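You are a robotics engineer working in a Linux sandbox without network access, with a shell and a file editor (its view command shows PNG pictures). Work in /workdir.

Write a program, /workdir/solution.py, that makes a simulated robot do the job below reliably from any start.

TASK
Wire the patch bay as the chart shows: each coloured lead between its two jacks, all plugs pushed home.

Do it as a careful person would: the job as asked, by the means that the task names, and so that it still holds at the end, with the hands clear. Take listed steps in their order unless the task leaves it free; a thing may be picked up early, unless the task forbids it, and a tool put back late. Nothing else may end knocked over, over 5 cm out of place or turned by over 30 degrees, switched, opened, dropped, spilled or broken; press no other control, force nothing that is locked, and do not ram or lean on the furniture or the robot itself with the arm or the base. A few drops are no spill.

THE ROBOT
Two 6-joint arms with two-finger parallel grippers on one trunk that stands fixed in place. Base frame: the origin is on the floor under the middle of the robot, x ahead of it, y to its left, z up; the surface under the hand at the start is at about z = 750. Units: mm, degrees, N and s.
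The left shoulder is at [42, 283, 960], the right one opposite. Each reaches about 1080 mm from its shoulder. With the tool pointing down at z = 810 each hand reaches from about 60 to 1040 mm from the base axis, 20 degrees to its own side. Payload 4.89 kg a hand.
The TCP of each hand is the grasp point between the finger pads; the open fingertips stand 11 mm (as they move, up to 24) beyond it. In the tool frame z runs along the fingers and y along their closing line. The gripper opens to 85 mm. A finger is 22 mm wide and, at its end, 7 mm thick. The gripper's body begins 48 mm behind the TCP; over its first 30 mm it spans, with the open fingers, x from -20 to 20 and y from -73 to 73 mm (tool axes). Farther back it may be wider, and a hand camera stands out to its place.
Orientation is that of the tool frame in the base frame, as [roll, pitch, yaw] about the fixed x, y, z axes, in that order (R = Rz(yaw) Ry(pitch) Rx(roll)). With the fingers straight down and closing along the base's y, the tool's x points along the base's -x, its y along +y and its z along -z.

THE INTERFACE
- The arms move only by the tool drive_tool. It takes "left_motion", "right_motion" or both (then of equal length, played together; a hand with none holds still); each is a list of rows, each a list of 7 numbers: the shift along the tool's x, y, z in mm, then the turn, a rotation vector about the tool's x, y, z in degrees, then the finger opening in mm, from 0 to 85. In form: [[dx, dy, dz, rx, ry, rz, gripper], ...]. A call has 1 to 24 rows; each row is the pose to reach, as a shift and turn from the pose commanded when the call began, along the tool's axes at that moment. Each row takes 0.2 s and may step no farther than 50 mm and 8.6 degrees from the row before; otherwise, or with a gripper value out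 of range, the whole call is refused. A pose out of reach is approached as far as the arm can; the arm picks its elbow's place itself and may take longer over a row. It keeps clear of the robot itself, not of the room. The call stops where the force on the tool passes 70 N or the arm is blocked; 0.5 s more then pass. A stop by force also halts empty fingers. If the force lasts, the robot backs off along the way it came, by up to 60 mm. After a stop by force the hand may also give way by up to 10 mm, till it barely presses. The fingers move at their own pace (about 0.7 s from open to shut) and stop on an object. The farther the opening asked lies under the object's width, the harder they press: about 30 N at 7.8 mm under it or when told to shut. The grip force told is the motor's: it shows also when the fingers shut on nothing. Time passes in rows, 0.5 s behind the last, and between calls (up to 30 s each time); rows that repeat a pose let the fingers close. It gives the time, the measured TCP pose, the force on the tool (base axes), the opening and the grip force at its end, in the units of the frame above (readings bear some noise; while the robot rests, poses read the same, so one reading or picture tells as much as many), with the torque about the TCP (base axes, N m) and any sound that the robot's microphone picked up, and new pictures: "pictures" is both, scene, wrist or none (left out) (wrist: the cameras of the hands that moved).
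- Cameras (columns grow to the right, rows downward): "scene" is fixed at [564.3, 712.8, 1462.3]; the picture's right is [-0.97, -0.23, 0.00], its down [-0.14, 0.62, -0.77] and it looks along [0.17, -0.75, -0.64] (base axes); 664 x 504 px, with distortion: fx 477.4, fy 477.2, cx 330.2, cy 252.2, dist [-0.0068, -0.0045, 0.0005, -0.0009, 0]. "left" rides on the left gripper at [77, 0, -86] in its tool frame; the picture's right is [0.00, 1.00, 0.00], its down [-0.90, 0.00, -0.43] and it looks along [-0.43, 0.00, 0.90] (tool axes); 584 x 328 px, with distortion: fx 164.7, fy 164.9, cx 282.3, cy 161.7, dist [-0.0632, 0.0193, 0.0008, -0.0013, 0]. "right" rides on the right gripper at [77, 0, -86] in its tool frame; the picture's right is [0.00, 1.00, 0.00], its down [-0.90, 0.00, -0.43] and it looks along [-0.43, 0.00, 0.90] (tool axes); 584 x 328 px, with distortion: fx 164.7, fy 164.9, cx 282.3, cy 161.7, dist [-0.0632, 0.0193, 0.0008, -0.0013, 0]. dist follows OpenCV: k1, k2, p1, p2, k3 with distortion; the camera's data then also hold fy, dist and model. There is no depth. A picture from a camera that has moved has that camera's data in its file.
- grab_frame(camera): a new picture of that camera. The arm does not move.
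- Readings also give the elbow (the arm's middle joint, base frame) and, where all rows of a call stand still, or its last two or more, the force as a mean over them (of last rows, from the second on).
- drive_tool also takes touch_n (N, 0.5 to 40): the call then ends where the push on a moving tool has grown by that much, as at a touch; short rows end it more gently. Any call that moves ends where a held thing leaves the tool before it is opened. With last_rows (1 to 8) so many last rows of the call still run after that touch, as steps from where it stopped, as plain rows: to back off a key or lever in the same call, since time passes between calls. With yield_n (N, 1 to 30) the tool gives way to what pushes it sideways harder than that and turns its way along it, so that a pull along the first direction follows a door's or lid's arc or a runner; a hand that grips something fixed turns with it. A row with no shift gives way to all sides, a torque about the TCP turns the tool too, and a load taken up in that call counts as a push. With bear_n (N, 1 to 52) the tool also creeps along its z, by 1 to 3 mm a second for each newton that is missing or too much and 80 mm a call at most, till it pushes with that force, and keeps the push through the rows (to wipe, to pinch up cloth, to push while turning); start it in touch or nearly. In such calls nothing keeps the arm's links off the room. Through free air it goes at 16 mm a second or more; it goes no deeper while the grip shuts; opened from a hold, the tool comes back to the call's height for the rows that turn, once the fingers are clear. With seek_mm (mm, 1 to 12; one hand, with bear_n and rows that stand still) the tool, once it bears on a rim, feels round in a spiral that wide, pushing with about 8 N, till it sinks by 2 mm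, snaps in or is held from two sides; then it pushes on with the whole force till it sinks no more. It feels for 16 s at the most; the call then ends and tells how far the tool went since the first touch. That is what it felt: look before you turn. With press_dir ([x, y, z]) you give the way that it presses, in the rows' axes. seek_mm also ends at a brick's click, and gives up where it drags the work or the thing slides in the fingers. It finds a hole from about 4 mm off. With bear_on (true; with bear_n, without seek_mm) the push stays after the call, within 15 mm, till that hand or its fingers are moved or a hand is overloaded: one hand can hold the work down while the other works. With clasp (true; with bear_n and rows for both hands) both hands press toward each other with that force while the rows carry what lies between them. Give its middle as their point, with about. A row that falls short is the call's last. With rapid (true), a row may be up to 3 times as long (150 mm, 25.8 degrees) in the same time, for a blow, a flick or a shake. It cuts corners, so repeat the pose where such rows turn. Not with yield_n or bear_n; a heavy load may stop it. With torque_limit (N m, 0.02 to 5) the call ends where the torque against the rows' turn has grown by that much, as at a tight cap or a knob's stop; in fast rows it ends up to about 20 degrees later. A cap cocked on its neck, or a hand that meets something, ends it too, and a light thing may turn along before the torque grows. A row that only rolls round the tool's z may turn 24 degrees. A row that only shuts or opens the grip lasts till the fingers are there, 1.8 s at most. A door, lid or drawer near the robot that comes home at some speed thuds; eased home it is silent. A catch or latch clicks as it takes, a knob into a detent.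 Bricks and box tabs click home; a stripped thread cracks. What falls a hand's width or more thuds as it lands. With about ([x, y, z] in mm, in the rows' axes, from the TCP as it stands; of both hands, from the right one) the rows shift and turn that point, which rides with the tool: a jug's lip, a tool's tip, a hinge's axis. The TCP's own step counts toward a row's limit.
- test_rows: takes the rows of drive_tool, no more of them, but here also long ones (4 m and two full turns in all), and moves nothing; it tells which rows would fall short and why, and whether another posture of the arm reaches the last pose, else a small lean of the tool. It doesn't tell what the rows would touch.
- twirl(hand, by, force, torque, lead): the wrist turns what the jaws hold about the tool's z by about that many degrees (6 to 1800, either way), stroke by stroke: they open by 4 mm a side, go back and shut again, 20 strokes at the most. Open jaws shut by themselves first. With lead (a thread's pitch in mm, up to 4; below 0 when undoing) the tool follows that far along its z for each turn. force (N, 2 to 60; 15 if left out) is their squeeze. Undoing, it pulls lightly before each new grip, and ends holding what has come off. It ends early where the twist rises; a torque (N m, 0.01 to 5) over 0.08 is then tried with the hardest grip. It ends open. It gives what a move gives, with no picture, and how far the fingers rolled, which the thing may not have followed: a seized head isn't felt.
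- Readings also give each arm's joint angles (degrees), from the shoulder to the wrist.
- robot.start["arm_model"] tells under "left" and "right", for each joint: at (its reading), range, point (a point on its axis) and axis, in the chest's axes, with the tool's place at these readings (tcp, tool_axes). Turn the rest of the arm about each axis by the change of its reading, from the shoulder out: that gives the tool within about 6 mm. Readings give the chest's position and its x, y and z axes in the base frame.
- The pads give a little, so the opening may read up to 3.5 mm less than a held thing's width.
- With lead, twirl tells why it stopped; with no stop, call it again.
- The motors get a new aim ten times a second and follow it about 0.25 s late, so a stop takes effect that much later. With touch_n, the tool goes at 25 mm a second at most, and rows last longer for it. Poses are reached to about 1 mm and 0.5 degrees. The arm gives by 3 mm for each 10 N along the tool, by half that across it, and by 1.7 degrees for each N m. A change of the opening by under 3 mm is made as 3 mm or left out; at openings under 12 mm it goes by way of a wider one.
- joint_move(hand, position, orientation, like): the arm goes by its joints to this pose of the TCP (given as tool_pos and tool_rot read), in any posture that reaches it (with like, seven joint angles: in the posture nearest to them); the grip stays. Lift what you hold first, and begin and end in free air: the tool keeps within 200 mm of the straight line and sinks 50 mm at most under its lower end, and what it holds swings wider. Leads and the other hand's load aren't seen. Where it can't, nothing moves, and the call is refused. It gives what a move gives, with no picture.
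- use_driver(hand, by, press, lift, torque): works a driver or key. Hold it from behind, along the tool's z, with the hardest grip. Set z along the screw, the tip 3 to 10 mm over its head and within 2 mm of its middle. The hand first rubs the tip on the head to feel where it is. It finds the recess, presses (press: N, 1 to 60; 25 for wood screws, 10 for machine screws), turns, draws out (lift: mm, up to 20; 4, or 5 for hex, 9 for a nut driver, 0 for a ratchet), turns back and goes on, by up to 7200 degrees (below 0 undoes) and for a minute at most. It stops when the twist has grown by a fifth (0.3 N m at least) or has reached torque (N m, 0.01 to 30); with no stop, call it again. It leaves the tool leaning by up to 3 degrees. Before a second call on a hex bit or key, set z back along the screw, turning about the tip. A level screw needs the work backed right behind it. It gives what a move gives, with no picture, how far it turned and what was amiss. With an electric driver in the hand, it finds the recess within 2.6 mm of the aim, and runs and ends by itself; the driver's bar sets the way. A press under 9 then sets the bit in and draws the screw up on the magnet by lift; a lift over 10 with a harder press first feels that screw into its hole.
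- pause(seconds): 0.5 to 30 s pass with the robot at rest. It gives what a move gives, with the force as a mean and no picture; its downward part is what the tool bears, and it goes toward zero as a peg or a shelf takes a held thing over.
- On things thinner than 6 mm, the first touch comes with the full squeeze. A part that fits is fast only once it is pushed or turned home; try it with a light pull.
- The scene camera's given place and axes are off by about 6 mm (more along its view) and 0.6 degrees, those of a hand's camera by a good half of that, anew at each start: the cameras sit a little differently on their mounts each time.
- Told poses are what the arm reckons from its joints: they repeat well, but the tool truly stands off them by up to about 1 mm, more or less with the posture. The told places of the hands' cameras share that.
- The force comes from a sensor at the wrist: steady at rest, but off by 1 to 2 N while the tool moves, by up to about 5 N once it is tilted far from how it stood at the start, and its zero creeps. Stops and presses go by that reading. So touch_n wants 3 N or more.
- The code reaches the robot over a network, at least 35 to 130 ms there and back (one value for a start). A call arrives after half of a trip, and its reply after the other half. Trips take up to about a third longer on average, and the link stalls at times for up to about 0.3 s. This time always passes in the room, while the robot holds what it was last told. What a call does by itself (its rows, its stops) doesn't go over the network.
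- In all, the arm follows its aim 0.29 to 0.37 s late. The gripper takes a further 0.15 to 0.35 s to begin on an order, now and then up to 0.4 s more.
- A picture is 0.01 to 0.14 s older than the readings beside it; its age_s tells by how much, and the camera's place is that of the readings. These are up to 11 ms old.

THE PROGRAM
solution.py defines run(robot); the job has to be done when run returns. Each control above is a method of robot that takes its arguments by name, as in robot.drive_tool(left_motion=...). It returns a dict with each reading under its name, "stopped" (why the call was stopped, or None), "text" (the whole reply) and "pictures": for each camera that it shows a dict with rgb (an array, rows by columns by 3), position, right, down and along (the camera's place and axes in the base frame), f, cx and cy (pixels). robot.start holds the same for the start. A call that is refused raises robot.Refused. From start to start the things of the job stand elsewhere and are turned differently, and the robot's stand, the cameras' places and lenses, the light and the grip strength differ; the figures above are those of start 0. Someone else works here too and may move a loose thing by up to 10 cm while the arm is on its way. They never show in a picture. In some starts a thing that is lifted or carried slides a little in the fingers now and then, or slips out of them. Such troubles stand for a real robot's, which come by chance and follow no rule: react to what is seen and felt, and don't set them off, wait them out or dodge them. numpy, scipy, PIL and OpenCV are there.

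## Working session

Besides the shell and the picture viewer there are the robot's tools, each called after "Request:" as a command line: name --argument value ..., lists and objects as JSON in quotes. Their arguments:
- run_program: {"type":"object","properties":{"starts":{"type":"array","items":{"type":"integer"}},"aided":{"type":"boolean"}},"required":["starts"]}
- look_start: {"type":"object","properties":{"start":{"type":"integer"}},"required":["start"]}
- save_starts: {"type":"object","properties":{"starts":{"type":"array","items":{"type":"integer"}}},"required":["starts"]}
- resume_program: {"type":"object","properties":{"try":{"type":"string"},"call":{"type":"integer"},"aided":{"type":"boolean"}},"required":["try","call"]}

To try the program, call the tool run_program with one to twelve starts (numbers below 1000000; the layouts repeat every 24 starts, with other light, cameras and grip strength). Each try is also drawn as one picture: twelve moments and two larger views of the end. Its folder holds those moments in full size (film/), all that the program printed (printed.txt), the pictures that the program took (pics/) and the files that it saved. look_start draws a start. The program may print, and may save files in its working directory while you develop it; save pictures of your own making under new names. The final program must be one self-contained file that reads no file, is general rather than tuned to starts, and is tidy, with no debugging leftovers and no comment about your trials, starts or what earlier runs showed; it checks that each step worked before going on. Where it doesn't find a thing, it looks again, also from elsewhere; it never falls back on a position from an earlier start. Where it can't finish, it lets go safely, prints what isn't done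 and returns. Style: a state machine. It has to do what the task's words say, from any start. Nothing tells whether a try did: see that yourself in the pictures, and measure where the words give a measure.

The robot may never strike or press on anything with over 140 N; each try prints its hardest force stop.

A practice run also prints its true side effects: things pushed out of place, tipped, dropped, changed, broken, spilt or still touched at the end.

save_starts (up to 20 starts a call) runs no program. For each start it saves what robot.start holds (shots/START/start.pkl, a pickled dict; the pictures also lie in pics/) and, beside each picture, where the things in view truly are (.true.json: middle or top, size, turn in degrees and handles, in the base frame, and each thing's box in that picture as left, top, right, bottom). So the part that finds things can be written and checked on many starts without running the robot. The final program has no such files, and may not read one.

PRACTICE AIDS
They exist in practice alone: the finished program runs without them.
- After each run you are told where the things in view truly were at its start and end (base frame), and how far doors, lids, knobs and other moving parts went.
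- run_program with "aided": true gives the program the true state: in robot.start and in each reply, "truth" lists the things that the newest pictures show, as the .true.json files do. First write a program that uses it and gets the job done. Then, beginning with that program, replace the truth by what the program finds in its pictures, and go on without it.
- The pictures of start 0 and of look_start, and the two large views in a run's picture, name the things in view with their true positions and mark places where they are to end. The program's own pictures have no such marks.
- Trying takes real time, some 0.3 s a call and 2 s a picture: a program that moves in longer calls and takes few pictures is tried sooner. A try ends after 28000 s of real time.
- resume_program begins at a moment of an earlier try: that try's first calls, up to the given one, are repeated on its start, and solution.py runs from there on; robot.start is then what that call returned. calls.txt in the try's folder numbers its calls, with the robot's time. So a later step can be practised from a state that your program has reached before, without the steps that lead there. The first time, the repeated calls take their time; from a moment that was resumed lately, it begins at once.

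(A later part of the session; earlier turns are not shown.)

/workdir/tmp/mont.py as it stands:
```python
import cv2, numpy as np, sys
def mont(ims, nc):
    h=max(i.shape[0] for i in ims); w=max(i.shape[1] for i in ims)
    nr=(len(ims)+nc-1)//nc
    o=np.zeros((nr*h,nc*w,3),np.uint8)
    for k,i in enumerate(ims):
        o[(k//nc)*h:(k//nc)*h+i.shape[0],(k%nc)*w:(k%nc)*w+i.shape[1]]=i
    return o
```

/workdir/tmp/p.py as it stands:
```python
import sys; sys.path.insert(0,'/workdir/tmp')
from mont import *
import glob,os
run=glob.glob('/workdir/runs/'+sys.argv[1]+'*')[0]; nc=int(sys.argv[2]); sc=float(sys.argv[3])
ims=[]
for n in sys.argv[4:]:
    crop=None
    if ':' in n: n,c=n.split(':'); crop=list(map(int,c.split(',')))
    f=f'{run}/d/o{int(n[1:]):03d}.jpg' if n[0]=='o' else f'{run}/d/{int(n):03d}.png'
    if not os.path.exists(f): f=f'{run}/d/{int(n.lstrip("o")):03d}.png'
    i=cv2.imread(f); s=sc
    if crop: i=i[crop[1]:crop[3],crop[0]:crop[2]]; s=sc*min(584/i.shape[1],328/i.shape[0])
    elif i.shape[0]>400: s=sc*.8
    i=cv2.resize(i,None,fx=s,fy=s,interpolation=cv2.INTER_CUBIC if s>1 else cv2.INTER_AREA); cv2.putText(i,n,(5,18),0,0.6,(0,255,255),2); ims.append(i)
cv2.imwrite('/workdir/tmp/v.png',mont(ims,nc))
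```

```bash
cd /workdir; cat parts/j_work.py parts/k_job.py
```

```text
# ---------------------------------------------------------- moving and looking

class Work:
    """The moves and the looks that the job's steps are made of."""

    def __init__(self, robot):
        self.robot = robot
        pictures = robot.start["pictures"]
        self.arms = [Arm(robot, name) for name in ("left", "right")]
        self.scene = Camera("scene", pictures["scene"])
        views = [View(self.scene, pictures["scene"])] + [View(arm.camera, pictures[arm.name], arm.width) for arm in self.arms]
        self.space = Space(self.arms, Table(views))

    def go(self, arm, p, R, **options):
        """Takes one arm through free air, with the other out of its way."""
        for other in self.arms:
            if other is not arm:
                self.park(other)
        arm.move(*self.space.route(arm, p, R, **options))

    def park(self, arm):
        if not arm.parked:
            arm.grip(OPEN)
            arm.move(*self.space.route(arm, *self.space.rest_pose(arm)))
            arm.stand_by()
            arm.parked = True

    def look(self, arm=None):
        """A new view from a hand's camera, or from the scene camera."""
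        camera = arm.camera if arm else self.scene
        reply = self.robot.grab_frame(camera=camera.name)
        view = self.space.mark(View(camera, reply["pictures"][camera.name], arm.width if arm else None), arm)
        dump(view, reply, arm, self.space)  #D
        return view

    def look_at(self, points, distances, elevations, taken=(), arms=None):
        """A view of the points unlike those taken, by the same arm as they, or else by the arm that is best placed."""
        arms = arms or [arm for arm in self.arms if not taken or arm.camera is taken[0].camera]
        plans = [(*self.space.viewpoint(arm, points, distances, elevations, taken), arm) for arm in arms]
        cost, p, R, arm = min(plans, key=lambda plan: plan[0] + 1.5 * plan[3].parked)
        note("   look_at", arm.name, [round(plan[0], 1) for plan in plans], p.round())  #D
        if cost >= BLOCKED:
            raise Setback("there is no place to look from")
        arm.grip(OPEN)
        self.go(arm, p, R)
        return self.look(arm)

    def sweep(self):
        """Views of the whole table: from the scene camera, then from the hands, one stretch after the other."""
        table = self.space.table
        yield self.look()
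        for arm in self.arms:
            self.park(arm)
        yield self.look()
        for side in np.linspace(table.left - 170, table.right + 170, 5):
            for depth in (table.front + 130, table.front + 400):
                patch = plane_grid(table.point(depth, side), table.axes, (110, 140), 70.0).reshape(-1, 3)
                with contextlib.suppress(Setback):
                    yield self.look_at(patch, (300.0, 380.0, 460.0), (40.0, 55.0, 70.0))

    def find_fixtures(self, view):
        """Takes the bay and the chart from a wide view, if they are new or have clearly been moved."""
        space, table = self.space, self.space.table
        middle, square = (table.left + table.right) / 2, bearing(table.axes[:, 0]) - 90.0
        bay, strength = search_bay(view, table.point(table.front + 280, middle), 320, square + np.arange(-44.0, 45.0))
        note("   fixtures: bay", bay.centre.round(), round(bay.yaw, 1), round(strength, 3))  #D
        if strength > 0.03 and (space.bay is None or np.abs(bay.jacks() - space.bay.jacks()).max() > 14.0):
            space.bay = bay
        chart, strength = search_chart(view, table.point(table.front + 400, middle), 360, square + np.arange(-44.0, 45.0, 2.0))
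        note("   fixtures: chart", chart.foot.round(), round(chart.yaw, 1), round(strength, 3))  #D
        if strength > 0.5:
            space.chart = chart
        space.mark(view, next((arm for arm in self.arms if arm.camera is view.camera), None))

    def calibrate(self, arm):
        """Learns from views of the jacks where the bay is, and how this arm's camera sits."""
        space, views, sightings = self.space, [], []
        for _ in range(5):
            views.append(self.look_at(space.bay.jacks(), (170.0, 210.0, 260.0), (52.0, 66.0, 80.0), views, [arm]))
            if not sightings:
                space.bay = search_bay(views[-1], space.bay.centre, 18.0, space.bay.yaw + np.arange(-4.0, 4.1, 0.5), 1.0)[0]
            sightings += sight_jacks(views[-1], space.bay, 7.0, space.seated)
            if len(sightings) > 3:
                space.bay = fit_bay(sightings, space.bay, arm.camera)
            note("   calibrate", arm.name, len(sightings), space.bay.centre.round(1), round(space.bay.yaw, 2), arm.camera.mount.round(2))  #D
        if len(sightings) < 16:
            raise Setback("too few jacks show")
        return views

    def align_scene(self):
        """Corrects the scene camera's place by where it shows the bay."""
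        view, bay = self.look(), self.space.bay
        seen, strength = search_bay(view, bay.centre, 24.0, [bay.yaw], 1.0)
        if strength > 0.02:
            self.scene.mount[:3] += view.told_axes.T @ (bay.centre - seen.centre)
        note("   align", (bay.centre - seen.centre).round(1), round(strength, 3))  #D

    def track_bay(self, views):
        """Follows the bay, which is not fixed; tells how many jacks bear its place out."""
        space = self.space
        sightings = [s for view in views for s in sight_jacks(view, space.bay, 6.0, space.seated)]
        if len(sightings) > 1:
            bay = fit_bay(sightings, space.bay)
            note("   bay", len(sightings), (bay.centre - space.bay.centre).round(1), round(bay.yaw - space.bay.yaw, 2))  #D
            space.bay = bay
        return len(sightings)

    def sense_leads(self, views, colours, centre=None):
        """Updates the leads that lie on the table: all over it, or closely and with their plugs round a centre."""
        space, table = self.space, self.space.table
        close = centre is not None
        step = 1.5 if close else 3.0
        floor = (plane_grid(flat(centre) + UP * LYING_Z, table.axes, (240, 240), step) if close else
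                 plane_grid(table.point(table.front + 290, (table.left + table.right) / 2, BARREL_R), table.axes,
                            (350, (table.left - table.right) / 2), step))
        outside = (table.margin(floor) < -15) | (floor @ table.axes[:, 0] > table.front + 630) | (space.bay.box().distance(floor) < 1)
        floor[outside] = np.nan
        for colour in sorted(colours, key=lambda c: c == "white"):
            cord = trace_lead(views, colour, floor, step)
            if colour == "white":
                for plug in (plug for other, lead in space.lying.items() if other != colour for plug in lead.plugs):
                    cord = cord[plug.distance(cord[:, :3]) > 6.0]
            plugs = lying_plugs(views, colour, cord) if close else []
            known = space.lying.pop(colour, None)
            if known:
                shown = np.sum([view.sample(known.beads[:, :3], view.layer(colour, True))[:, 1] > 0.9 for view in views], axis=0)
                within = np.abs((known.beads[:, :3] - centre) @ table.axes).max(1) < 236 if close else True
                unseen = known.beads[~(within & (shown > 0))]
                if len(unseen) and len(cord):
                    gaps = cKDTree(cord[:, :2]).query(unseen[:, :2])[0]
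                    if gaps.min() < 60:
                        unseen = unseen[gaps > 12]
                    elif len(cord) > 0.6 * len(unseen):
                        unseen = NO_BEADS
                    else:
                        cord, plugs = NO_BEADS, []
                cord = np.concatenate([cord, unseen])
            if len(cord) > 5:
                space.lying[colour] = Lead(cord, plugs)
        show(views, space)  #D


# -------------------------------------------------------------------- the job

class Job:
    """The state machine. Each state does one step, checks it and returns the next state."""
    SETBACKS_A_ROUND, ROUNDS, MOVES_A_LEAD = 5, 2, 3

    def __init__(self, robot):
        self.work = Work(robot)
        self.space, self.arms = self.work.space, self.work.arms
        self.wiring = {}
        self.colour = None
        self.setbacks, self.moves = collections.Counter(), collections.Counter()
        self.views = []
        self.grasp = self.hold = self.put_back = None
        self.jack = self.lean = self.side = None

    def run(self):
        state = self.survey
        while state is not None:
            note("STATE", getattr(state, "func", state).__name__, self.colour)  #D
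            try:
                state = state()
            except Setback as setback:
                print(f"Setback ({self.colour or 'survey'}): {setback}")
                note("SETBACK", setback)  #D
                self.setbacks[self.colour] += 1
                state = self.recover if self.setbacks[self.colour] < 3 * self.ROUNDS * self.SETBACKS_A_ROUND else self.finish

    def open_jacks(self, colour):
        return [jack for jack in self.wiring[colour] if jack not in self.space.seated]

    def unstarted(self):
        return [colour for colour in self.wiring if not self.space.jacks_of(colour)]

    # .................................................................. survey

    def survey(self):
        """Finds the bay and the chart, and reads the chart twice alike."""
        readings = []
        for view in self.work.sweep():
            self.work.find_fixtures(view)
            reading = self.space.chart and self.space.chart.read(view)
            if reading and reading in readings and self.space.bay:
                self.wiring = reading
                note(reading)  #D
                return self.calibrate
            readings.append(reading)
        raise Setback("the bay or the chart could not be made out")

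    def calibrate(self):
        failures = []
        for arm in self.arms[::-1]:
            try:
                self.work.calibrate(arm)
            except Setback as setback:
                failures.append(setback)
        if len(failures) == len(self.arms):
            self.wiring = {}
            raise failures[0]
        for arm in self.arms:
            self.work.park(arm)
        self.work.align_scene()
        return self.choose_lead

    def choose_lead(self):
        """Takes the leads from left to right, so that the hand has the empty part of the bay to lean over."""
        rounds = {colour: self.setbacks[colour] // self.SETBACKS_A_ROUND for colour in self.wiring if self.open_jacks(colour)}
        waiting = [colour for colour in rounds if rounds[colour] < self.ROUNDS]
        if not waiting:
            return self.inspect
        self.colour = min(waiting, key=lambda colour: (rounds[colour], min(self.wiring[colour])))
        view = self.work.look()
        self.work.find_fixtures(view)
        self.work.sense_leads([view], self.unstarted())
        return self.find_second if self.space.jacks_of(self.colour) else self.find_lead

    # ..................................................... a lead on the table

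    def study(self, colour):
        """Looks at a lead on the table, and at its neighbours, from three sides."""
        self.views = []
        for distances in ((230.0, 280.0, 340.0), (170.0, 210.0, 270.0), (170.0, 210.0, 270.0)):
            if colour not in self.space.lying:
                raise Setback(f"the {colour} lead is not where it was")
            lead = self.space.lying[colour]
            self.views.append(self.work.look_at(lead.beads[:, :3], distances, (42.0, 56.0, 70.0, 84.0), self.views))
            self.work.sense_leads(self.views, self.unstarted(), lead.middle)
        if colour not in self.space.lying:
            raise Setback(f"the {colour} lead is not where it was")

    def find_lead(self):
        if self.colour not in self.space.lying:
            for view in self.work.sweep():
                self.work.sense_leads([view], self.unstarted())
                if self.colour in self.space.lying:
                    break
        self.study(self.colour)
        return self.plan_lead

    def plan_lead(self):
        """Wires the lead from where it lies, unless it or a lead on top of it had better be laid elsewhere first."""
        space, colour = self.space, self.colour
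        lead, options = space.lying[colour], Options(space, colour, self.wiring[colour])
        plans = [(BLOCKED, None, None, None)]
        for arm, plug in itertools.product(self.arms, lead.plugs):
            clutter = space.clutter(colour).plus([beside(lead.beads, plug.centre, plug.axis, TIP, 60.0)])
            for grasp in wiring_grasps(space, arm, plug, clutter):
                cost, jack, lean = options.best(arm, grasp.slant, side_of(grasp, lead))
                plans.append((grasp.cost + cost, grasp, jack, lean))
        cost, grasp, jack, lean = min(plans, key=lambda plan: plan[0])
        least = min(options.best(arm, slant, side)[0] + SLANTS[slant] for arm in self.arms for slant in SLANTS for side in (-90, 90))
        note("  direct", round(cost, 1), "least", round(least, 1), grasp and (grasp.arm.name, grasp.slant, round(grasp.cost, 1), grasp.inward.round(1)), jack, lean)  #D
        if cost > least + 6.0 and self.moves[colour] < self.MOVES_A_LEAD or cost >= BLOCKED:
            move_cost, *move = plan_move(space, colour, options)
            note("  move", round(move_cost, 1))  #D
            if move_cost < min(cost, BLOCKED) and self.moves[colour] < 3 * self.MOVES_A_LEAD:
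                return functools.partial(self.move_lead, colour, *move)
        if cost >= BLOCKED:
            raise Setback("the lead cannot be taken hold of")
        self.jack, self.lean, self.side = jack, lean, side_of(grasp, lead)
        return functools.partial(self.take_first, grasp)

    def pinch(self, grasp, colour):
        """Goes in, with a last look on the way, and shuts the fingers."""
        arm, (p, R) = grasp.arm, grasp.pose()
        arm.grip(OPEN)
        self.work.go(arm, backed_off(p, R), R)
        arm.grip(grasp.opening)
        view = self.work.look(arm)
        if grasp.plug:
            lying = grasp.plug.centre[2] < LYING_Z + 0.1
            plug = refine_plug([view] + ([] if lying else self.views), colour, grasp.plug, lying, 2.5)
            still_there = plug_scores([view], colour, plug.centre[None], plug.axis[None], 2.0, lying)[0]
            note("   last look", (plug.centre - grasp.plug.centre).round(1), round(angle_between(plug.axis, grasp.plug.axis), 1), round(still_there, 2), "|", against(plug, view, colour))  #D
            if still_there < 0.3 or np.linalg.norm(plug.centre - grasp.plug.centre) > 7.0:
                raise Setback("the plug is not where it was")
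            grasp = grasp.onto(plug)
            p, R = grasp.pose()
        elif view.sample(grasp.centre + 3.0 * sphere(20), view.mask(colour)).max() < 0.5:
            raise Setback("the cord is not where it was")
        self.grasp = grasp
        arm.creep([backed_off(p, R, share) for share in (0.85, 0.65, 0.45, 0.3, 0.15, 0.0)], [R] * 6, 8.0)
        arm.settle(p, R)
        arm.grip(SHUT)
        note("   width", arm.width, arm.reply[arm.name + "_grasp_force"], (arm.p - p).round(1), arm.force.round(1))  #D
        low, high = (10.0, 16.0) if grasp.plug else (1.2, 10.0)
        if not low < arm.width < high:
            raise Setback(f"the fingers stopped at {arm.width:.0f} mm")
        self.hold = Hold(grasp.slant, grasp.depth)

    def lift_lead(self, colour):
        """Lifts the pinched lead off the table; gives its beads in tool axes, with how far each may sag."""
        arm, lead = self.grasp.arm, self.space.lying.pop(colour)
        points = lead.beads[::2, :3]
        load = beads((points - arm.p) @ arm.R, np.minimum(np.linalg.norm(points - self.grasp.centre, axis=1), 70.0))
        self.put_back = (arm.p + 1.5 * UP, arm.R)
        arm.line(arm.p + 30.0 * UP, step=8.0)
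        arm.line(arm.p + 80.0 * UP)
        return load

    def lay_down(self, p, R, load=NO_BEADS):
        arm = self.grasp.arm
        self.work.go(arm, p + 110.0 * UP, R, load=load, pace=0.7)
        self.work.look(arm)  #D
        arm.line(p + 15.0 * UP)
        arm.follow(*straight(arm.p, arm.R, p, R, 4.0), touch_n=6.0)
        self.let_go(OPEN)

    def let_go(self, opening):
        arm = self.grasp.arm
        self.grasp = self.hold = self.put_back = None
        arm.grip(opening)
        arm.line(backed_off(arm.p, arm.R), step=12.0)

    def move_lead(self, colour, grasp, p, R):
        note("  grasp", grasp.arm.name, "plug" if grasp.plug else "cord", grasp.slant, grasp.mirrored, round(grasp.cost, 1), grasp.centre.round(), "to", p.round())  #D
        self.moves[colour] += 1
        lead = self.space.lying[colour]
        self.pinch(grasp, colour)
        arm = grasp.arm
        laid = beads(p + (lead.beads[:, :3] - arm.p) @ arm.R @ R.T, lead.beads[:, 3])
        self.lay_down(p, R, self.lift_lead(colour))
        self.space.lying[colour] = Lead(laid)
        return self.find_lead

    def take_first(self, grasp):
        self.pinch(grasp, self.colour)
        arm, load = grasp.arm, self.lift_lead(self.colour)
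        self.work.look(arm)  #D
        self.work.go(arm, *self.hold.upright(self.space.bay.jack(self.jack) + HOVER * UP, self.lean), load=load, pace=0.7)
        return self.seat_plug

    # ........................................................ plugs on the bay

    def seat_plug(self):
        arm, space = self.grasp.arm, self.space
        if self.work.track_bay([self.work.look(arm)]) < 2:
            note("   few jacks")  #D
        p, R = self.hold.upright(space.bay.jack(self.jack) + SKIM * UP, self.lean)
        arm.creep(*straight(arm.p, arm.R, p, R, 5.0), 9.0)
        self.work.track_bay([self.work.look(arm)])
        Seating(arm, self.hold, space.bay.jack(self.jack), self.lean).run()
        space.seated[self.jack] = self.colour
        space.loose.pop(self.colour, None)
        if self.open_jacks(self.colour):
            hanging = space.bay.jack(self.jack) + PLUG_GAP * heading(self.lean + self.side) + TIP * UP
            space.loose[self.colour] = Plug(hanging, -UP)
        arm.sounds.clear()
        self.let_go(NARROW)
        self.work.look(arm)  #D
        return self.find_second if self.open_jacks(self.colour) else self.choose_lead

    def find_second(self):
        """Finds the loose plug of a lead whose other plug is home."""
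        space, colour = self.space, self.colour
        anchor = seated_plug(space.bay, space.jacks_of(colour)[0])
        spots = anchor.centre + np.mgrid[-120:121:5.0, -120:121:5.0, -62:66:5.0].reshape(3, -1).T
        spots = spots[(anchor.distance(spots) > 12.0) & (space.bay.box().distance(spots) > 4.0)]
        self.views, plug = [], space.loose.get(colour, anchor)
        for count in range(1, 7):
            points = np.concatenate([plug.at(np.array([-30.0, 0.0, 30.0])), anchor.at(np.array([0.0]))])
            self.views.append(self.work.look_at(points, (150.0, 185.0, 230.0), (30.0, 42.0, 54.0), self.views))
            self.work.track_bay(self.views)
            if count < 2:
                continue
            found = [p for p in find_plugs(self.views, colour, spots, False) if anchor.distance(p.centre) > 11.0]
            note("   second", [(p.centre - anchor.centre).round().tolist() + [round(p.score, 2), round(angle_between(p.axis, -UP))] for p in found], found and against(found[0], self.views[-1], colour))  #D
            if found:
                steady = np.linalg.norm(found[0].centre - plug.centre) < 4.0 and angle_between(found[0].axis, plug.axis) < 10.0
                plug = space.loose[colour] = found[0]
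                show(self.views, space)  #D
                if steady and plug.score > 0.5:
                    return self.take_second
        raise Setback("the loose plug was not found")

    def take_second(self):
        """Takes the loose plug and skims it to its jack."""
        space, colour = self.space, self.colour
        plug, anchor, self.jack = space.loose[colour], space.jacks_of(colour)[0], self.open_jacks(colour)[0]
        first, others = seated_plug(space.bay, anchor), space.clutter(colour)
        clutter = others.plus([first.beads()[:6]], [beside(arch(first, plug), plug.centre, plug.axis, TIP, 50.0)])
        lifted = plug.centre + lift_for(plug)
        transfers = functools.lru_cache(maxsize=None)(lambda arm, slant: Transfer(space, arm, Hold(slant, 9.0), anchor, self.jack, others))
        plans = [(BLOCKED, None, None, None)]
        for arm in self.arms:
            for grasp in wiring_grasps(space, arm, plug, clutter):
                transfer = transfers(arm, grasp.slant)
                state = transfer.cell(lifted), nearest_lean(lean_of(grasp.pose()[1], plug.axis))
                plans.append((grasp.cost + transfer.to_go[state] + 2.0 * arm.parked, grasp, transfer, state))
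        cost, grasp, transfer, state = min(plans, key=lambda plan: plan[0])
        if grasp is None:
            raise Setback("the loose plug cannot be brought to its jack")
        tips, leans = transfer.path(*state)
        note("  second plan", round(cost, 1), grasp.arm.name, grasp.slant, round(grasp.cost, 1), grasp.opening, "leans", wrap(leans - space.bay.yaw).round().tolist(), ((tips - space.bay.jack(anchor)) @ space.bay.axes)[:, :2].round().tolist())  #D
        self.pinch(grasp, colour)
        arm, self.lean = grasp.arm, leans[-1]
        arm.line(arm.p + lift_for(plug), step=5.0)
        places, axes = self.hold.upright(tips, leans)
        poses = [straight(*a, *b, 8.0, 5.0) for a, b in itertools.pairwise([(arm.p, arm.R), *zip(places, axes)])]
        arm.creep(*map(np.concatenate, zip(*poses)), 10.0)
        return self.seat_plug

    # ................................................................ the end

    def recover(self):
        """Puts down what the hand holds and draws back, so that the lead can be looked at afresh."""
        if self.grasp is not None:
            arm, put_back = self.grasp.arm, self.put_back
            self.put_back = None
            if put_back is not None and arm.width > 1.2:
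                arm.line(arm.p + UP * np.clip(PANEL_Z + HOVER + TIP - arm.p[2], 1.0, 110.0), step=8.0)
                self.lay_down(*put_back)
            else:
                self.let_go(OPEN)
        if self.wiring:
            return self.choose_lead
        return self.survey if self.setbacks[None] < 3 else self.finish

    def inspect(self):
        return self.finish

    def finish(self):
        for arm in self.arms:
            try:
                self.work.park(arm)
            except Setback as setback:
                print(f"The {arm.name} arm is not drawn back: {setback}")
        if not self.wiring:
            print("Not done: the bay or the chart could not be made out, so no lead is wired.")
        for colour in self.wiring:
            for row, column in self.open_jacks(colour):
                print(f"Not done: the {colour} plug in {('OUT', 'IN')[row]} jack {column + 1}.")
        return None


def run(robot):
    watch(robot)  #D
    Job(robot).run()
```

```bash
cd /workdir; cat dev.py devhead.py build.py tmp/lg; ls runs; tmp/lg 010_start0 1400 1800 200 | head -80
```

```text
import glob,sys,pickle,json,time
def note(*a): print(*a)
for f in sorted(glob.glob('/workdir/parts/*.py')): exec(compile(open(f).read(),f,'exec'))
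sys.path.insert(0,'/workdir/tmp')
from mont import mont
np.set_printoptions(suppress=True,linewidth=160)
def start_views(s):
    st=pickle.load(open(f'/workdir/shots/{s}/start.pkl','rb'))
    return st,[View(Camera(n,st['pictures'][n]),st['pictures'][n],None if n=='scene' else 85) for n in ('scene','left','right')]
def ld(run,n): return pickle.load(open(glob.glob(f'/workdir/runs/{run}*')[0]+f'/{n}.pkl','rb'))
def bgr(v): return np.ascontiguousarray((np.clip(v.rgb,0,1)*255).astype(np.uint8)[...,::-1])
class Fake:
    def __init__(s,st): s.start=st
def put(arm,p,R):
    arm.read({arm.name+'_tool_pos':p,arm.name+'_tool_rot':Rotation.from_matrix(R).as_euler('xyz',degrees=True),arm.name+'_ft_force':[0,0,0],arm.name+'_gripper_width':28})
def fake_space(s):
    st,vs=start_views(s); T=Table(vs); V=vs[0]; arms=[Arm(Fake(st),n) for n in ('left','right')]; sp=Space(arms,T)
    sp.chart=search_chart(V,T.point(T.front+400,(T.left+T.right)/2),360,bearing(T.axes[:,0])-90+np.arange(-40,41,2.))[0]
    sp.bay=search_bay(V,T.point(T.front+280,(T.left+T.right)/2),300,bearing(T.axes[:,0])-90+np.arange(-35,36,1.))[0]
    sp.mark(V)
    for a in arms: put(a,*sp.rest_pose(a))
    return sp,V,sp.chart.read(V)
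def draw(v,leads={},plugs=(),scale=1.0):
    im=cv2.resize(bgr(v),None,fx=scale,fy=scale,interpolation=cv2.INTER_CUBIC)
    def px(p): return tuple(np.clip((v.project(p)+.5)*scale-.5,-5000,5000).round().astype(int).tolist())
    ps=list(plugs)
    for c,l in leads.items():
        for b in l.cord: cv2.circle(im,px(b[:3]),1,(255,0,255),-1)
        ps+=l.plugs
    for p in ps:
        cv2.line(im,px(p.at(-16.)),px(p.at(16.)),(255,255,0),1); cv2.circle(im,px(p.at(TIP)),2,(0,255,255),1)
    return im
def cmp_plug(p,truth):
    if not truth: return None
    c,a=min(truth,key=lambda q:np.linalg.norm(q[0]-p.centre)); d=p.centre-c; al=d@a
    return f'along {al:.1f} off {(d-al*a).round(1)} ang {angle_between(a,p.axis):.1f} score {p.score:.2f}'
def dd(run,n):
    r=glob.glob(f'/workdir/runs/{run}*')[0]; d=pickle.load(open(f'{r}/d/{n:03d}.pkl','rb')); d['rgb']=cv2.imread(f'{r}/d/{n:03d}.png')[...,::-1].copy(); return d
def restore(run,n):
    """space with the state at picture n"""
    d=dd(run,n); s=int(glob.glob(f'/workdir/runs/{run}*')[0].split('start')[-1].split('_')[0])
    st=pickle.load(open(f'/workdir/shots/{s%24}/start.pkl','rb'))
    T=Table.__new__(Table); vars(T).update(d['table'])
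    arms=[Arm(Fake(st),k) for k in ('left','right')]; sp=Space(arms,T)
    sp.bay=Bay(*d['bay']); sp.chart=Chart(*d['chart']); sp.seated=d['seated']; sp.loose={c:Plug(*v) for c,v in d['loose'].items()}
    sp.lying={c:Lead(cord,[Plug(*p) for p in ps]) for c,(cord,ps) in d['lying'].items()}
    for _ in range(2):
        for a in arms: put(a,*sp.rest_pose(a)); a.stand_by()
    for a in arms: put(a,*d['arms'][a.name][:2]); a.width=d['arms'][a.name][2]
    return sp
def rview(run,n,sp=None):
    d=dd(run,n); cam=Camera(d['cam'],d); cam.mount=d['mount']; cam.gain=d['gain']; cam.mat_share=2.; cam.mat_level=d['mat_level']
    v=View(cam,d,None if d['cam']=='scene' else d['arms'][d['cam']][2]); v.truth=d['truth']; v.n=n; v.d=d
    if sp:
        keep=[(a.p,a.R,a.width) for a in sp.arms]
        for a in sp.arms: put(a,*d['arms'][a.name][:2])
        sp.mark(v,next((a for a in sp.arms if a.name==d['cam']),None))
        for a,k in zip(sp.arms,keep): put(a,*k[:2]); a.width=k[2]
    return v
W={'red': [(0, 0), (1, 1)], 'blue': [(0, 1), (1, 0)], 'yellow': [(0, 2), (1, 3)], 'green': [(0, 3), (1, 5)], 'white': [(0, 4), (1, 4)], 'purple': [(0, 6), (1, 7)], 'orange': [(0, 7), (1, 6)]}
BGR={'red':(0,0,255),'blue':(255,80,0),'yellow':(0,230,230),'green':(0,180,0),'white':(255,255,255),'purple':(200,0,160),'orange':(0,130,255)}
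def topmap(sp,extra=(),sc=1.0):
    T=sp.table; im=np.full((int(760*sc),int(1400*sc),3),60,np.uint8)
    def px(p): q=np.asarray(p)@T.axes; return int((T.left+30-q[1])*sc),int((T.front+680-q[0])*sc)
    cv2.rectangle(im,px(T.point(T.front,T.left)),px(T.point(T.back,T.right)),(90,110,90),-1)
    for b in sp.fixtures():
        for p in b.rim(4.): cv2.circle(im,px(p),1,(0,0,0),-1)
    for j in JACKS: cv2.circle(im,px(sp.bay.jack(j)),int(6*sc),BGR.get(sp.seated.get(j),(150,150,150)),-1 if j in sp.seated else 1)
    for c,l in sp.lying.items():
        for b in l.beads: cv2.circle(im,px(b[:3]),int(b[3]*sc),BGR[c],1)
    for p in extra: cv2.circle(im,px(p),2,(255,0,255),-1)
    return im
def dump(*a): pass
def show(*a): pass
def against(*a): return ''
def fake_work(sp):
    w=Work.__new__(Work); w.space=sp; w.arms=sp.arms; return w


import pickle as _pk, time as _tm, os as _os, traceback as _tb
_D = {"t": 0.0, "n": 0, "log": None, "t0": _tm.time(), "calls": 0}
np.set_printoptions(suppress=True, linewidth=200, legacy="1.25") if np.__version__ >= "2" else np.set_printoptions(suppress=True, linewidth=200)
def note(*a):
    if _D["log"] is None: _D["log"] = open("log.txt", "w")
    print(f"[{_D['t']:6.1f} c{_D['calls']} p{_D['n']}]", *a, file=_D["log"], flush=True)
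def watch(robot):
    for name in ("drive_tool", "grab_frame", "pause"):
        def wrapped(*a, _f=getattr(robot, name), **k):
            r = _f(*a, **k); _D["t"] = r.get("time_s", _D["t"]); _D["calls"] += 1
            if r.get("stopped") and "touch_n" not in k: note("    STOPPED", r["stopped"])
            return r
        setattr(robot, name, wrapped)
def _truth(truth, col):
    out = []
    for t in truth or []:
        if t["name"] == col + " plug":
            y = np.radians(t["yaw"]); ti = np.radians(t["tilt"])
            a = np.array([np.sin(y) * np.sin(ti), -np.cos(y) * np.sin(ti), -np.cos(ti)])
            out.append((np.array(t["centre"]) - 9 * a, a))
    return out
def against(p, view, colour):
    truth = _truth(getattr(view, "truth", None), colour)
    if not truth: return "-"
    c, a = min(truth, key=lambda q: np.linalg.norm(q[0] - p.centre)); d = p.centre - c; al = d @ a
    return f"TRUE along {al:.1f} off {(d - al * a).round(1)} ang {angle_between(a, p.axis):.1f}"
def dump(view, reply, arm, space):
    _D["n"] += 1; view.n = _D["n"]; view.truth = reply.get("truth"); _os.makedirs("d", exist_ok=True)
    d = {k: v for k, v in reply["pictures"][view.camera.name].items() if k != "rgb"}
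    d.update(truth=view.truth, cam=view.camera.name, mount=view.camera.mount.copy(), gain=view.camera.gain, mat_level=view.camera.mat_level,
             arms={a.name: (a.p, a.R, a.width) for a in space.arms}, seated=dict(space.seated),
             loose={c: (p.centre, p.axis) for c, p in space.loose.items()},
             lying={c: (l.cord, [(p.centre, p.axis) for p in l.plugs]) for c, l in space.lying.items()},
             bay=space.bay and (space.bay.centre, space.bay.yaw), chart=space.chart and (space.chart.foot, space.chart.yaw), table=vars(space.table))
    _pk.dump(d, open(f"d/{view.n:03d}.pkl", "wb"))
    cv2.imwrite(f"d/{view.n:03d}.png", reply["pictures"][view.camera.name]["rgb"][..., ::-1])
def show(views, space):
    for v in views:
        im = np.ascontiguousarray((np.clip(v.rgb, 0, 1) * 255).astype(np.uint8)[..., ::-1])
        px = lambda p: tuple(np.clip(v.project(p), -5000, 5000).round().astype(int).tolist())
        ps = list(space.loose.values())
        for l in space.lying.values():
            for b in l.cord: cv2.circle(im, px(b[:3]), 1, (255, 0, 255), -1)
            ps += l.plugs
        for p in ps:
            cv2.line(im, px(p.at(-16.)), px(p.at(16.)), (255, 255, 0), 1); cv2.circle(im, px(p.at(TIP)), 2, (0, 255, 255), 1)
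        cv2.imwrite(f"d/o{v.n:03d}.jpg", im)
import glob,sys,re
parts=[open(f).read() for f in sorted(glob.glob('/workdir/parts/*.py'))]
text=''.join(parts)
if 'final' in sys.argv:
    text=''.join(l for l in text.splitlines(True) if not l.rstrip().endswith('#D'))
else:
    text+=open('/workdir/devhead.py').read()
    for extra in sys.argv[1:]: text+='\n'+open(extra).read()
compile(text,'solution.py','exec')
open('/workdir/solution.py','w').write(text); print(len(text.splitlines()),'lines')
#!/bin/bash
# lg RUN from to
f=$(ls -d /workdir/runs/$1*|head -1)/log.txt
grep -v -E "      seat|  route |look_at|fixtures: chart|STATE (choose|recover|plan_lead|seat_plug)|   bay |calibrate |sound \['heard: snap" $f | awk -F'[][ ]+' -v a=${2:-0} -v b=${3:-99999} '$2>=a && $2<=b' | cut -c1-${4:-190} | sed 's/  */ /g'
003_start1
004_start14
005_start14
006_start10
006_start23
006_start9
007_start14
007_start19
008_start14
008_start19
008_start2
008_start22
009_start14
009_start19
009_start2
009_start22
010_start0
010_start14
011_start14
011_start4
011_start9
[1404.3 c748 p223] peck 1 0 9.4
[1421.3 c762 p224] STATE find_second orange
[1433.5 c767 p226] second [[29.0, -3.0, -20.0, 0.56, 4], [41.0, -5.0, -29.0, 0.55, 20]] -
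[1441.1 c770 p227] second [[4.0, 52.0, 29.0, 0.83, 3]] -
[1443.2 c772 p228] second [[4.0, 53.0, 29.0, 0.84, 2]] -
[1443.2 c772 p228] STATE take_second orange
[1443.2 c772 p228] second plan 1.1 right 35.0 0.0 28.0 leans [-92.0, -92.0, -92.0, -92.0] [[-60.0, -16.0], [-40.0, -32.0], [-40.0, -48.0], [-40.0, -64.0]]
[1450.0 c774 p229] last look [ 0. 0. -0.1] 0.3 0.72 | -
[1457.0 c778 p229] width 13.9 29.9 [-0.3 0.5 -0.1] [0.1 0.9 2.4]
[1471.6 c790 p231] peck 0 0 10.0
[1488.8 c805 p233] fixtures: bay [ 857. -104. 802.] -103.7 0.036
[1488.8 c805 p233] STATE find_lead blue
[1506.7 c812 p236] direct 1000.0 least 33.0 None None None
[1506.7 c812 p236] move 45.7
[1506.7 c812 p236] STATE move_lead blue
[1506.7 c812 p236] grasp right cord 55 False 5.8 [ 793. -536. 755.] to [665. -63. 778.]
[1518.6 c818 p237] width 3.6 29.7 [ 0.6 -0.1 -0. ] [-0.9 3. 0.5]
[1535.3 c826 p238] STATE find_lead blue
[1544.2 c832 p241] direct 35.2 least 33.0 ('left', 45.0, 3.2, array([ 0., -0., -1.])) (0, 1) 135.0
[1544.2 c832 p241] STATE take_first blue
[1556.1 c836 p242] last look [-1.2 -2.3 0. ] 0.8 0.97 | TRUE along 15.7 off [ 0.1 -0. 0. ] ang 178.7
[1561.2 c838 p242] width 13.5 30.1 [-0.1 0.2 -0. ] [ 0. 0.2 -1. ]
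[1589.5 c855 p245] peck 0 0 12.7
[1607.8 c870 p246] STATE find_second blue
[1616.4 c875 p248] second [[-0.0, 23.0, -9.0, 0.79, 111], [37.0, 123.0, -55.0, 0.77, 59], [35.0, 121.0, -41.0, 0.75, 85]] TRUE along 9.9 off [ 0.9 -6.5 0.1] ang 112.1
[1619.4 c877 p249] second [[-2.0, 29.0, 3.0, 0.64, 2], [37.0, 123.0, -55.0, 0.6, 58], [35.0, 121.0, -41.0, 0.6, 85]] TRUE along -1.6 off [-1. -1.3 0. ] ang 1.1
[1623.8 c879 p250] second [[-2.0, 30.0, 3.0, 0.57, 2], [46.0, 108.0, -33.0, 0.41, 21]] TRUE along -2.4 off [-1.3 -0.6 0. ] ang 1.5
[1623.8 c879 p250] STATE take_second blue
[1623.8 c879 p250] second plan 54.4 left 45.0 16.4 28.0 leans [-61.0, -61.0, -61.0, -61.0, -76.0] [[-20.0, -16.0], [-20.0, -32.0], [-40.0, -48.0], [-40.0, -64.0], [-40.0, -64.0]]
[1629.0 c881 p251] last look [-0.1 -0.2 -0.5] 0.8 0.23 | TRUE along -1.9 off [-1.4 -0.8 0. ] ang 1.2
[1629.0 c881 p251] SETBACK the plug is not where it was
[1629.0 c882 p252] fixtures: bay [857. -78. 802.] -102.7 0.008
[1629.0 c882 p252] STATE find_second blue
[1637.5 c886 p254] second [[94.0, -98.0, -67.0, 0.57, 78], [-4.0, 40.0, -0.0, 0.38, 72]] TRUE along 69.1 off [ 102.3 -142.6 1.1] ang 77.2
[1648.8 c889 p255] second [[-8.0, 45.0, 1.0, 0.68, 1]] TRUE along -0.4 off [-0.5 -0.7 0. ] ang 0.3
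[1656.0 c892 p256] second [[-8.0, 45.0, 1.0, 0.4, 1]] TRUE along 43.6 off [ 176.7 -149.7 32.5] ang 7.9
[1661.0 c894 p257] second [] []
[1667.2 c895 p257] sound ['heard: thud']
[1670.8 c896 p257] SETBACK the arm fell short
[1670.8 c897 p258] fixtures: bay [1161. -436. 802.] -47.7 0.008
[1670.8 c897 p258] STATE find_second blue
[1672.7 c898 p258] STOPPED stopped in row 4 (left hand): the force on the tool passed its limit at 77 N (the readings are from after the stop); the commanded pose is now the measured one
[1672.7 c898 p258] SETBACK stopped in row 4 (left hand): the force on the tool passed its limit at 77 N (the readings are from after the stop); the commanded pose is now the measured one
[1672.7 c899 p259] fixtures: bay [1159. -52. 802.] -48.7 0.007
[1672.7 c899 p259] STATE find_second blue
[1675.0 c900 p259] STOPPED stopped in row 5 (left hand): the force on the tool passed its limit at 75 N (the readings are from after the stop); the commanded pose is now the measured one
[1675.0 c900 p259] SETBACK stopped in row 5 (left hand): the force on the tool passed its limit at 75 N (the readings are from after the stop); the commanded pose is now the measured one
[1675.0 c901 p260] fixtures: bay [1161. -436. 802.] -47.7 0.008
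[1675.0 c901 p260] STATE find_second blue
[1677.1 c902 p260] STOPPED stopped in row 5 (left hand): the force on the tool passed its limit at 76 N (the readings are from after the stop); the commanded pose is now the measured one
[1677.1 c902 p260] SETBACK stopped in row 5 (left hand): the force on the tool passed its limit at 76 N (the readings are from after the stop); the commanded pose is now the measured one
[1677.1 c903 p261] fixtures: bay [569. 116. 802.] -81.7 0.005
[1677.1 c903 p261] STATE find_second yellow
[1678.9 c904 p261] STOPPED stopped in row 4 (left hand): the force on the tool passed its limit at 88 N (the readings are from after the stop); the commanded pose is now the measured one
[1678.9 c904 p261] SETBACK stopped in row 4 (left hand): the force on the tool passed its limit at 88 N (the readings are from after the stop); the commanded pose is now the measured one
[1678.9 c905 p262] fixtures: bay [1153. -428. 802.] -47.7 0.006
[1678.9 c905 p262] STATE find_second yellow
[1684.2 c906 p262] SETBACK the arm fell short
[1684.2 c907 p263] fixtures: bay [1157. -432. 802.] -47.7 0.008
[1684.2 c907 p263] STATE find_second yellow
[1697.5 c913 p265] second [[121.0, 100.0, 58.0, 0.52, 74], [-120.0, 32.0, 33.0, 0.37, 96]] -
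[1700.8 c915 p266] second [[118.0, 95.0, 59.0, 0.39, 75]] TRUE along -397.4 off [ 598. -641. -243.] ang 96.9
[1712.3 c918 p267] second [] []
[1714.9 c920 p268] second [] []
[1728.3 c924 p269] second [] []
[1728.3 c924 p269] SETBACK the loose plug was not found
[1728.3 c925 p270] fixtures: bay [1163. -438. 802.] -48.7 0.008
[1728.3 c925 p270] STATE find_second yellow
[1741.7 c930 p272] second [] []
[1746.2 c932 p273] second [] []
[1751.9 c934 p274] second [] []
[1756.5 c936 p275] second [] []
[1769.8 c940 p276] second [] []
[1769.8 c940 p276] SETBACK the loose plug was not found
[1769.8 c941 p277] fixtures: bay [1163. -438. 802.] -47.7 0.008
[1769.8 c941 p277] STATE find_second yellow
[1783.1 c946 p279] second [] []
[1787.5 c948 p280] second [] []
[1793.1 c950 p281] second [] []
[1797.6 c952 p282] second [] []
```

View /workdir/start0/pics/000_scene.png

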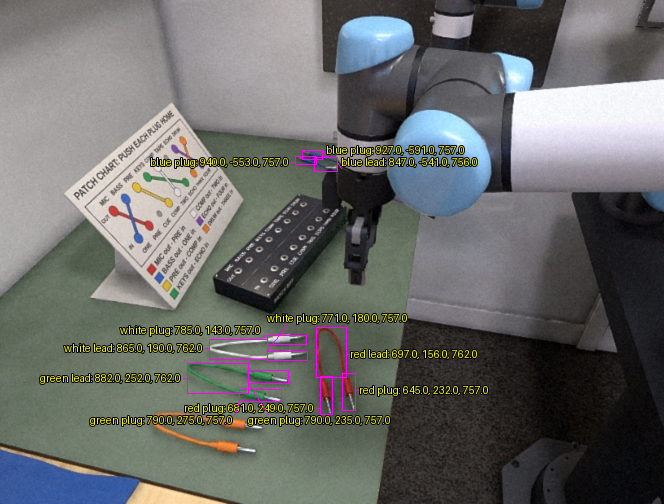

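```bash
cd /workdir; awk -F'[][ ]+' '$2>=1620 && $2<=1675' runs/010_start0/log.txt | cut -c1-200; python3 tmp/p.py 010_start0 3 0.9 252 253 254 255 256 257
```

```text
[1623.8 c879 p250]    second [[-2.0, 30.0, 3.0, 0.57, 2], [46.0, 108.0, -33.0, 0.41, 21]] TRUE along -2.4 off [-1.3 -0.6  0. ] ang 1.5
[1623.8 c879 p250] STATE take_second blue
[1623.8 c879 p250]   second plan 54.4 left 45.0 16.4 28.0 leans [-61.0, -61.0, -61.0, -61.0, -76.0] [[-20.0, -16.0], [-20.0, -32.0], [-40.0, -48.0], [-40.0, -64.0], [-40.0, -64.0]]
[1623.8 c879 p250]     route left (0, 7, 1) [[0.5, 0.0], [16.8, 6.1]]
[1629.0 c881 p251]    last look [-0.1 -0.2 -0.5] 0.8 0.23 | TRUE along -1.9 off [-1.4 -0.8  0. ] ang 1.2
[1629.0 c881 p251] SETBACK the plug is not where it was
[1629.0 c881 p251] STATE recover blue
[1629.0 c881 p251] STATE choose_lead blue
[1629.0 c882 p252]    fixtures: bay [857. -78. 802.] -102.7 0.008
[1629.0 c882 p252]    fixtures: chart [1036.  -95.  750.] -87.7 0.604
[1629.0 c882 p252] STATE find_second blue
[1629.0 c882 p252]    look_at left [4.9, 6.3] [948.  76. 857.]
[1629.0 c882 p252]     route left (0, 8, 1) [[20.0, 6.0], [0.6, 0.0]]
[1633.0 c884 p253]    look_at left [7.6] [859.  58. 865.]
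[1633.0 c884 p253]     route left (0, 13, 1) [[1.0, 0.0], [0.6, 0.0]]
[1637.5 c886 p254]    second [[94.0, -98.0, -67.0, 0.57, 78], [-4.0, 40.0, -0.0, 0.38, 72]] TRUE along 69.1 off [ 102.3 -142.6    1.1] ang 77.2
[1637.5 c886 p254]    look_at left [16.0] [ 852. -125.  844.]
[1637.5 c886 p254]     route left (0, 3, 13, 1) [[0.4, 0.0], [2.5, 0.0], [16.2, 3.2]]
[1648.8 c889 p255]    second [[-8.0, 45.0, 1.0, 0.68, 1]] TRUE along -0.4 off [-0.5 -0.7  0. ] ang 0.3
[1648.8 c889 p255]    look_at left [10.5] [872.  81. 904.]
[1648.8 c889 p255]     route left (0, 4, 15, 1) [[18.9, 4.3], [6.2, 1.9], [1.0, 0.0]]
[1656.0 c892 p256]    second [[-8.0, 45.0, 1.0, 0.4, 1]] TRUE along 43.6 off [ 176.7 -149.7   32.5] ang 7.9
[1656.0 c892 p256]    look_at left [13.4] [804.   8. 926.]
[1656.0 c892 p256]     route left (0, 12, 1) [[1.0, 0.0], [0.7, 0.1]]
[1661.0 c894 p257]    second [] []
[1661.0 c894 p257]    look_at left [14.1] [867.  80. 863.]
[1661.0 c894 p257]     route left (0, 4, 12, 1) [[0.4, 0.0], [2.2, 0.0], [0.3, 0.0]]
[1667.2 c895 p257]     sound ['heard: thud']
[1670.8 c896 p257] SETBACK the arm fell short
[1670.8 c896 p257] STATE recover blue
[1670.8 c896 p257] STATE choose_lead blue
[1670.8 c897 p258]    fixtures: bay [1161. -436.  802.] -47.7 0.008
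[1670.8 c897 p258]    fixtures: chart [1036.  -95.  750.] -87.7 0.491
[1670.8 c897 p258] STATE find_second blue
[1670.8 c897 p258]    look_at left [6.4, 6.7] [940.  93. 846.]
[1670.8 c897 p258]     route left (0, 9, 1) [[1.4, 0.0], [0.2, 0.0]]
[1672.7 c898 p258]     STOPPED stopped in row 4 (left hand): the force on the tool passed its limit at 77 N (the readings are from after the stop); the commanded pose is now the measured one
[1672.7 c898 p258] SETBACK stopped in row 4 (left hand): the force on the tool passed its limit at 77 N (the readings are from after the stop); the commanded pose is now the measured one
[1672.7 c898 p258] STATE recover blue
[1672.7 c898 p258] STATE choose_lead blue
[1672.7 c899 p259]    fixtures: bay [1159.  -52.  802.] -48.7 0.007
[1672.7 c899 p259]    fixtures: chart [1036.  -98.  750.] -87.7 0.487
[1672.7 c899 p259] STATE find_second blue
[1672.7 c899 p259]    look_at left [6.3, 6.7] [940.  93. 846.]
[1672.7 c899 p259]     route left (0, 2, 1) [[0.3, 0.1], [1.3, 0.0]]
[1675.0 c900 p259]     STOPPED stopped in row 5 (left hand): the force on the tool passed its limit at 75 N (the readings are from after the stop); the commanded pose is now the measured one
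[1675.0 c900 p259] SETBACK stopped in row 5 (left hand): the force on the tool passed its limit at 75 N (the readings are from after the stop); the commanded pose is now the measured one
[1675.0 c900 p259] STATE recover blue
[1675.0 c900 p259] STATE choose_lead blue
[1675.0 c901 p260]    fixtures: bay [1161. -436.  802.] -47.7 0.008
[1675.0 c901 p260]    fixtures: chart [1036.  -95.  750.] -87.7 0.505
[1675.0 c901 p260] STATE find_second blue
[1675.0 c901 p260]    look_at left [6.2, 6.7] [940.  93. 846.]
[1675.0 c901 p260]     route left (0, 2, 1) [[0.5, 0.4], [1.2, 0.0]]
```

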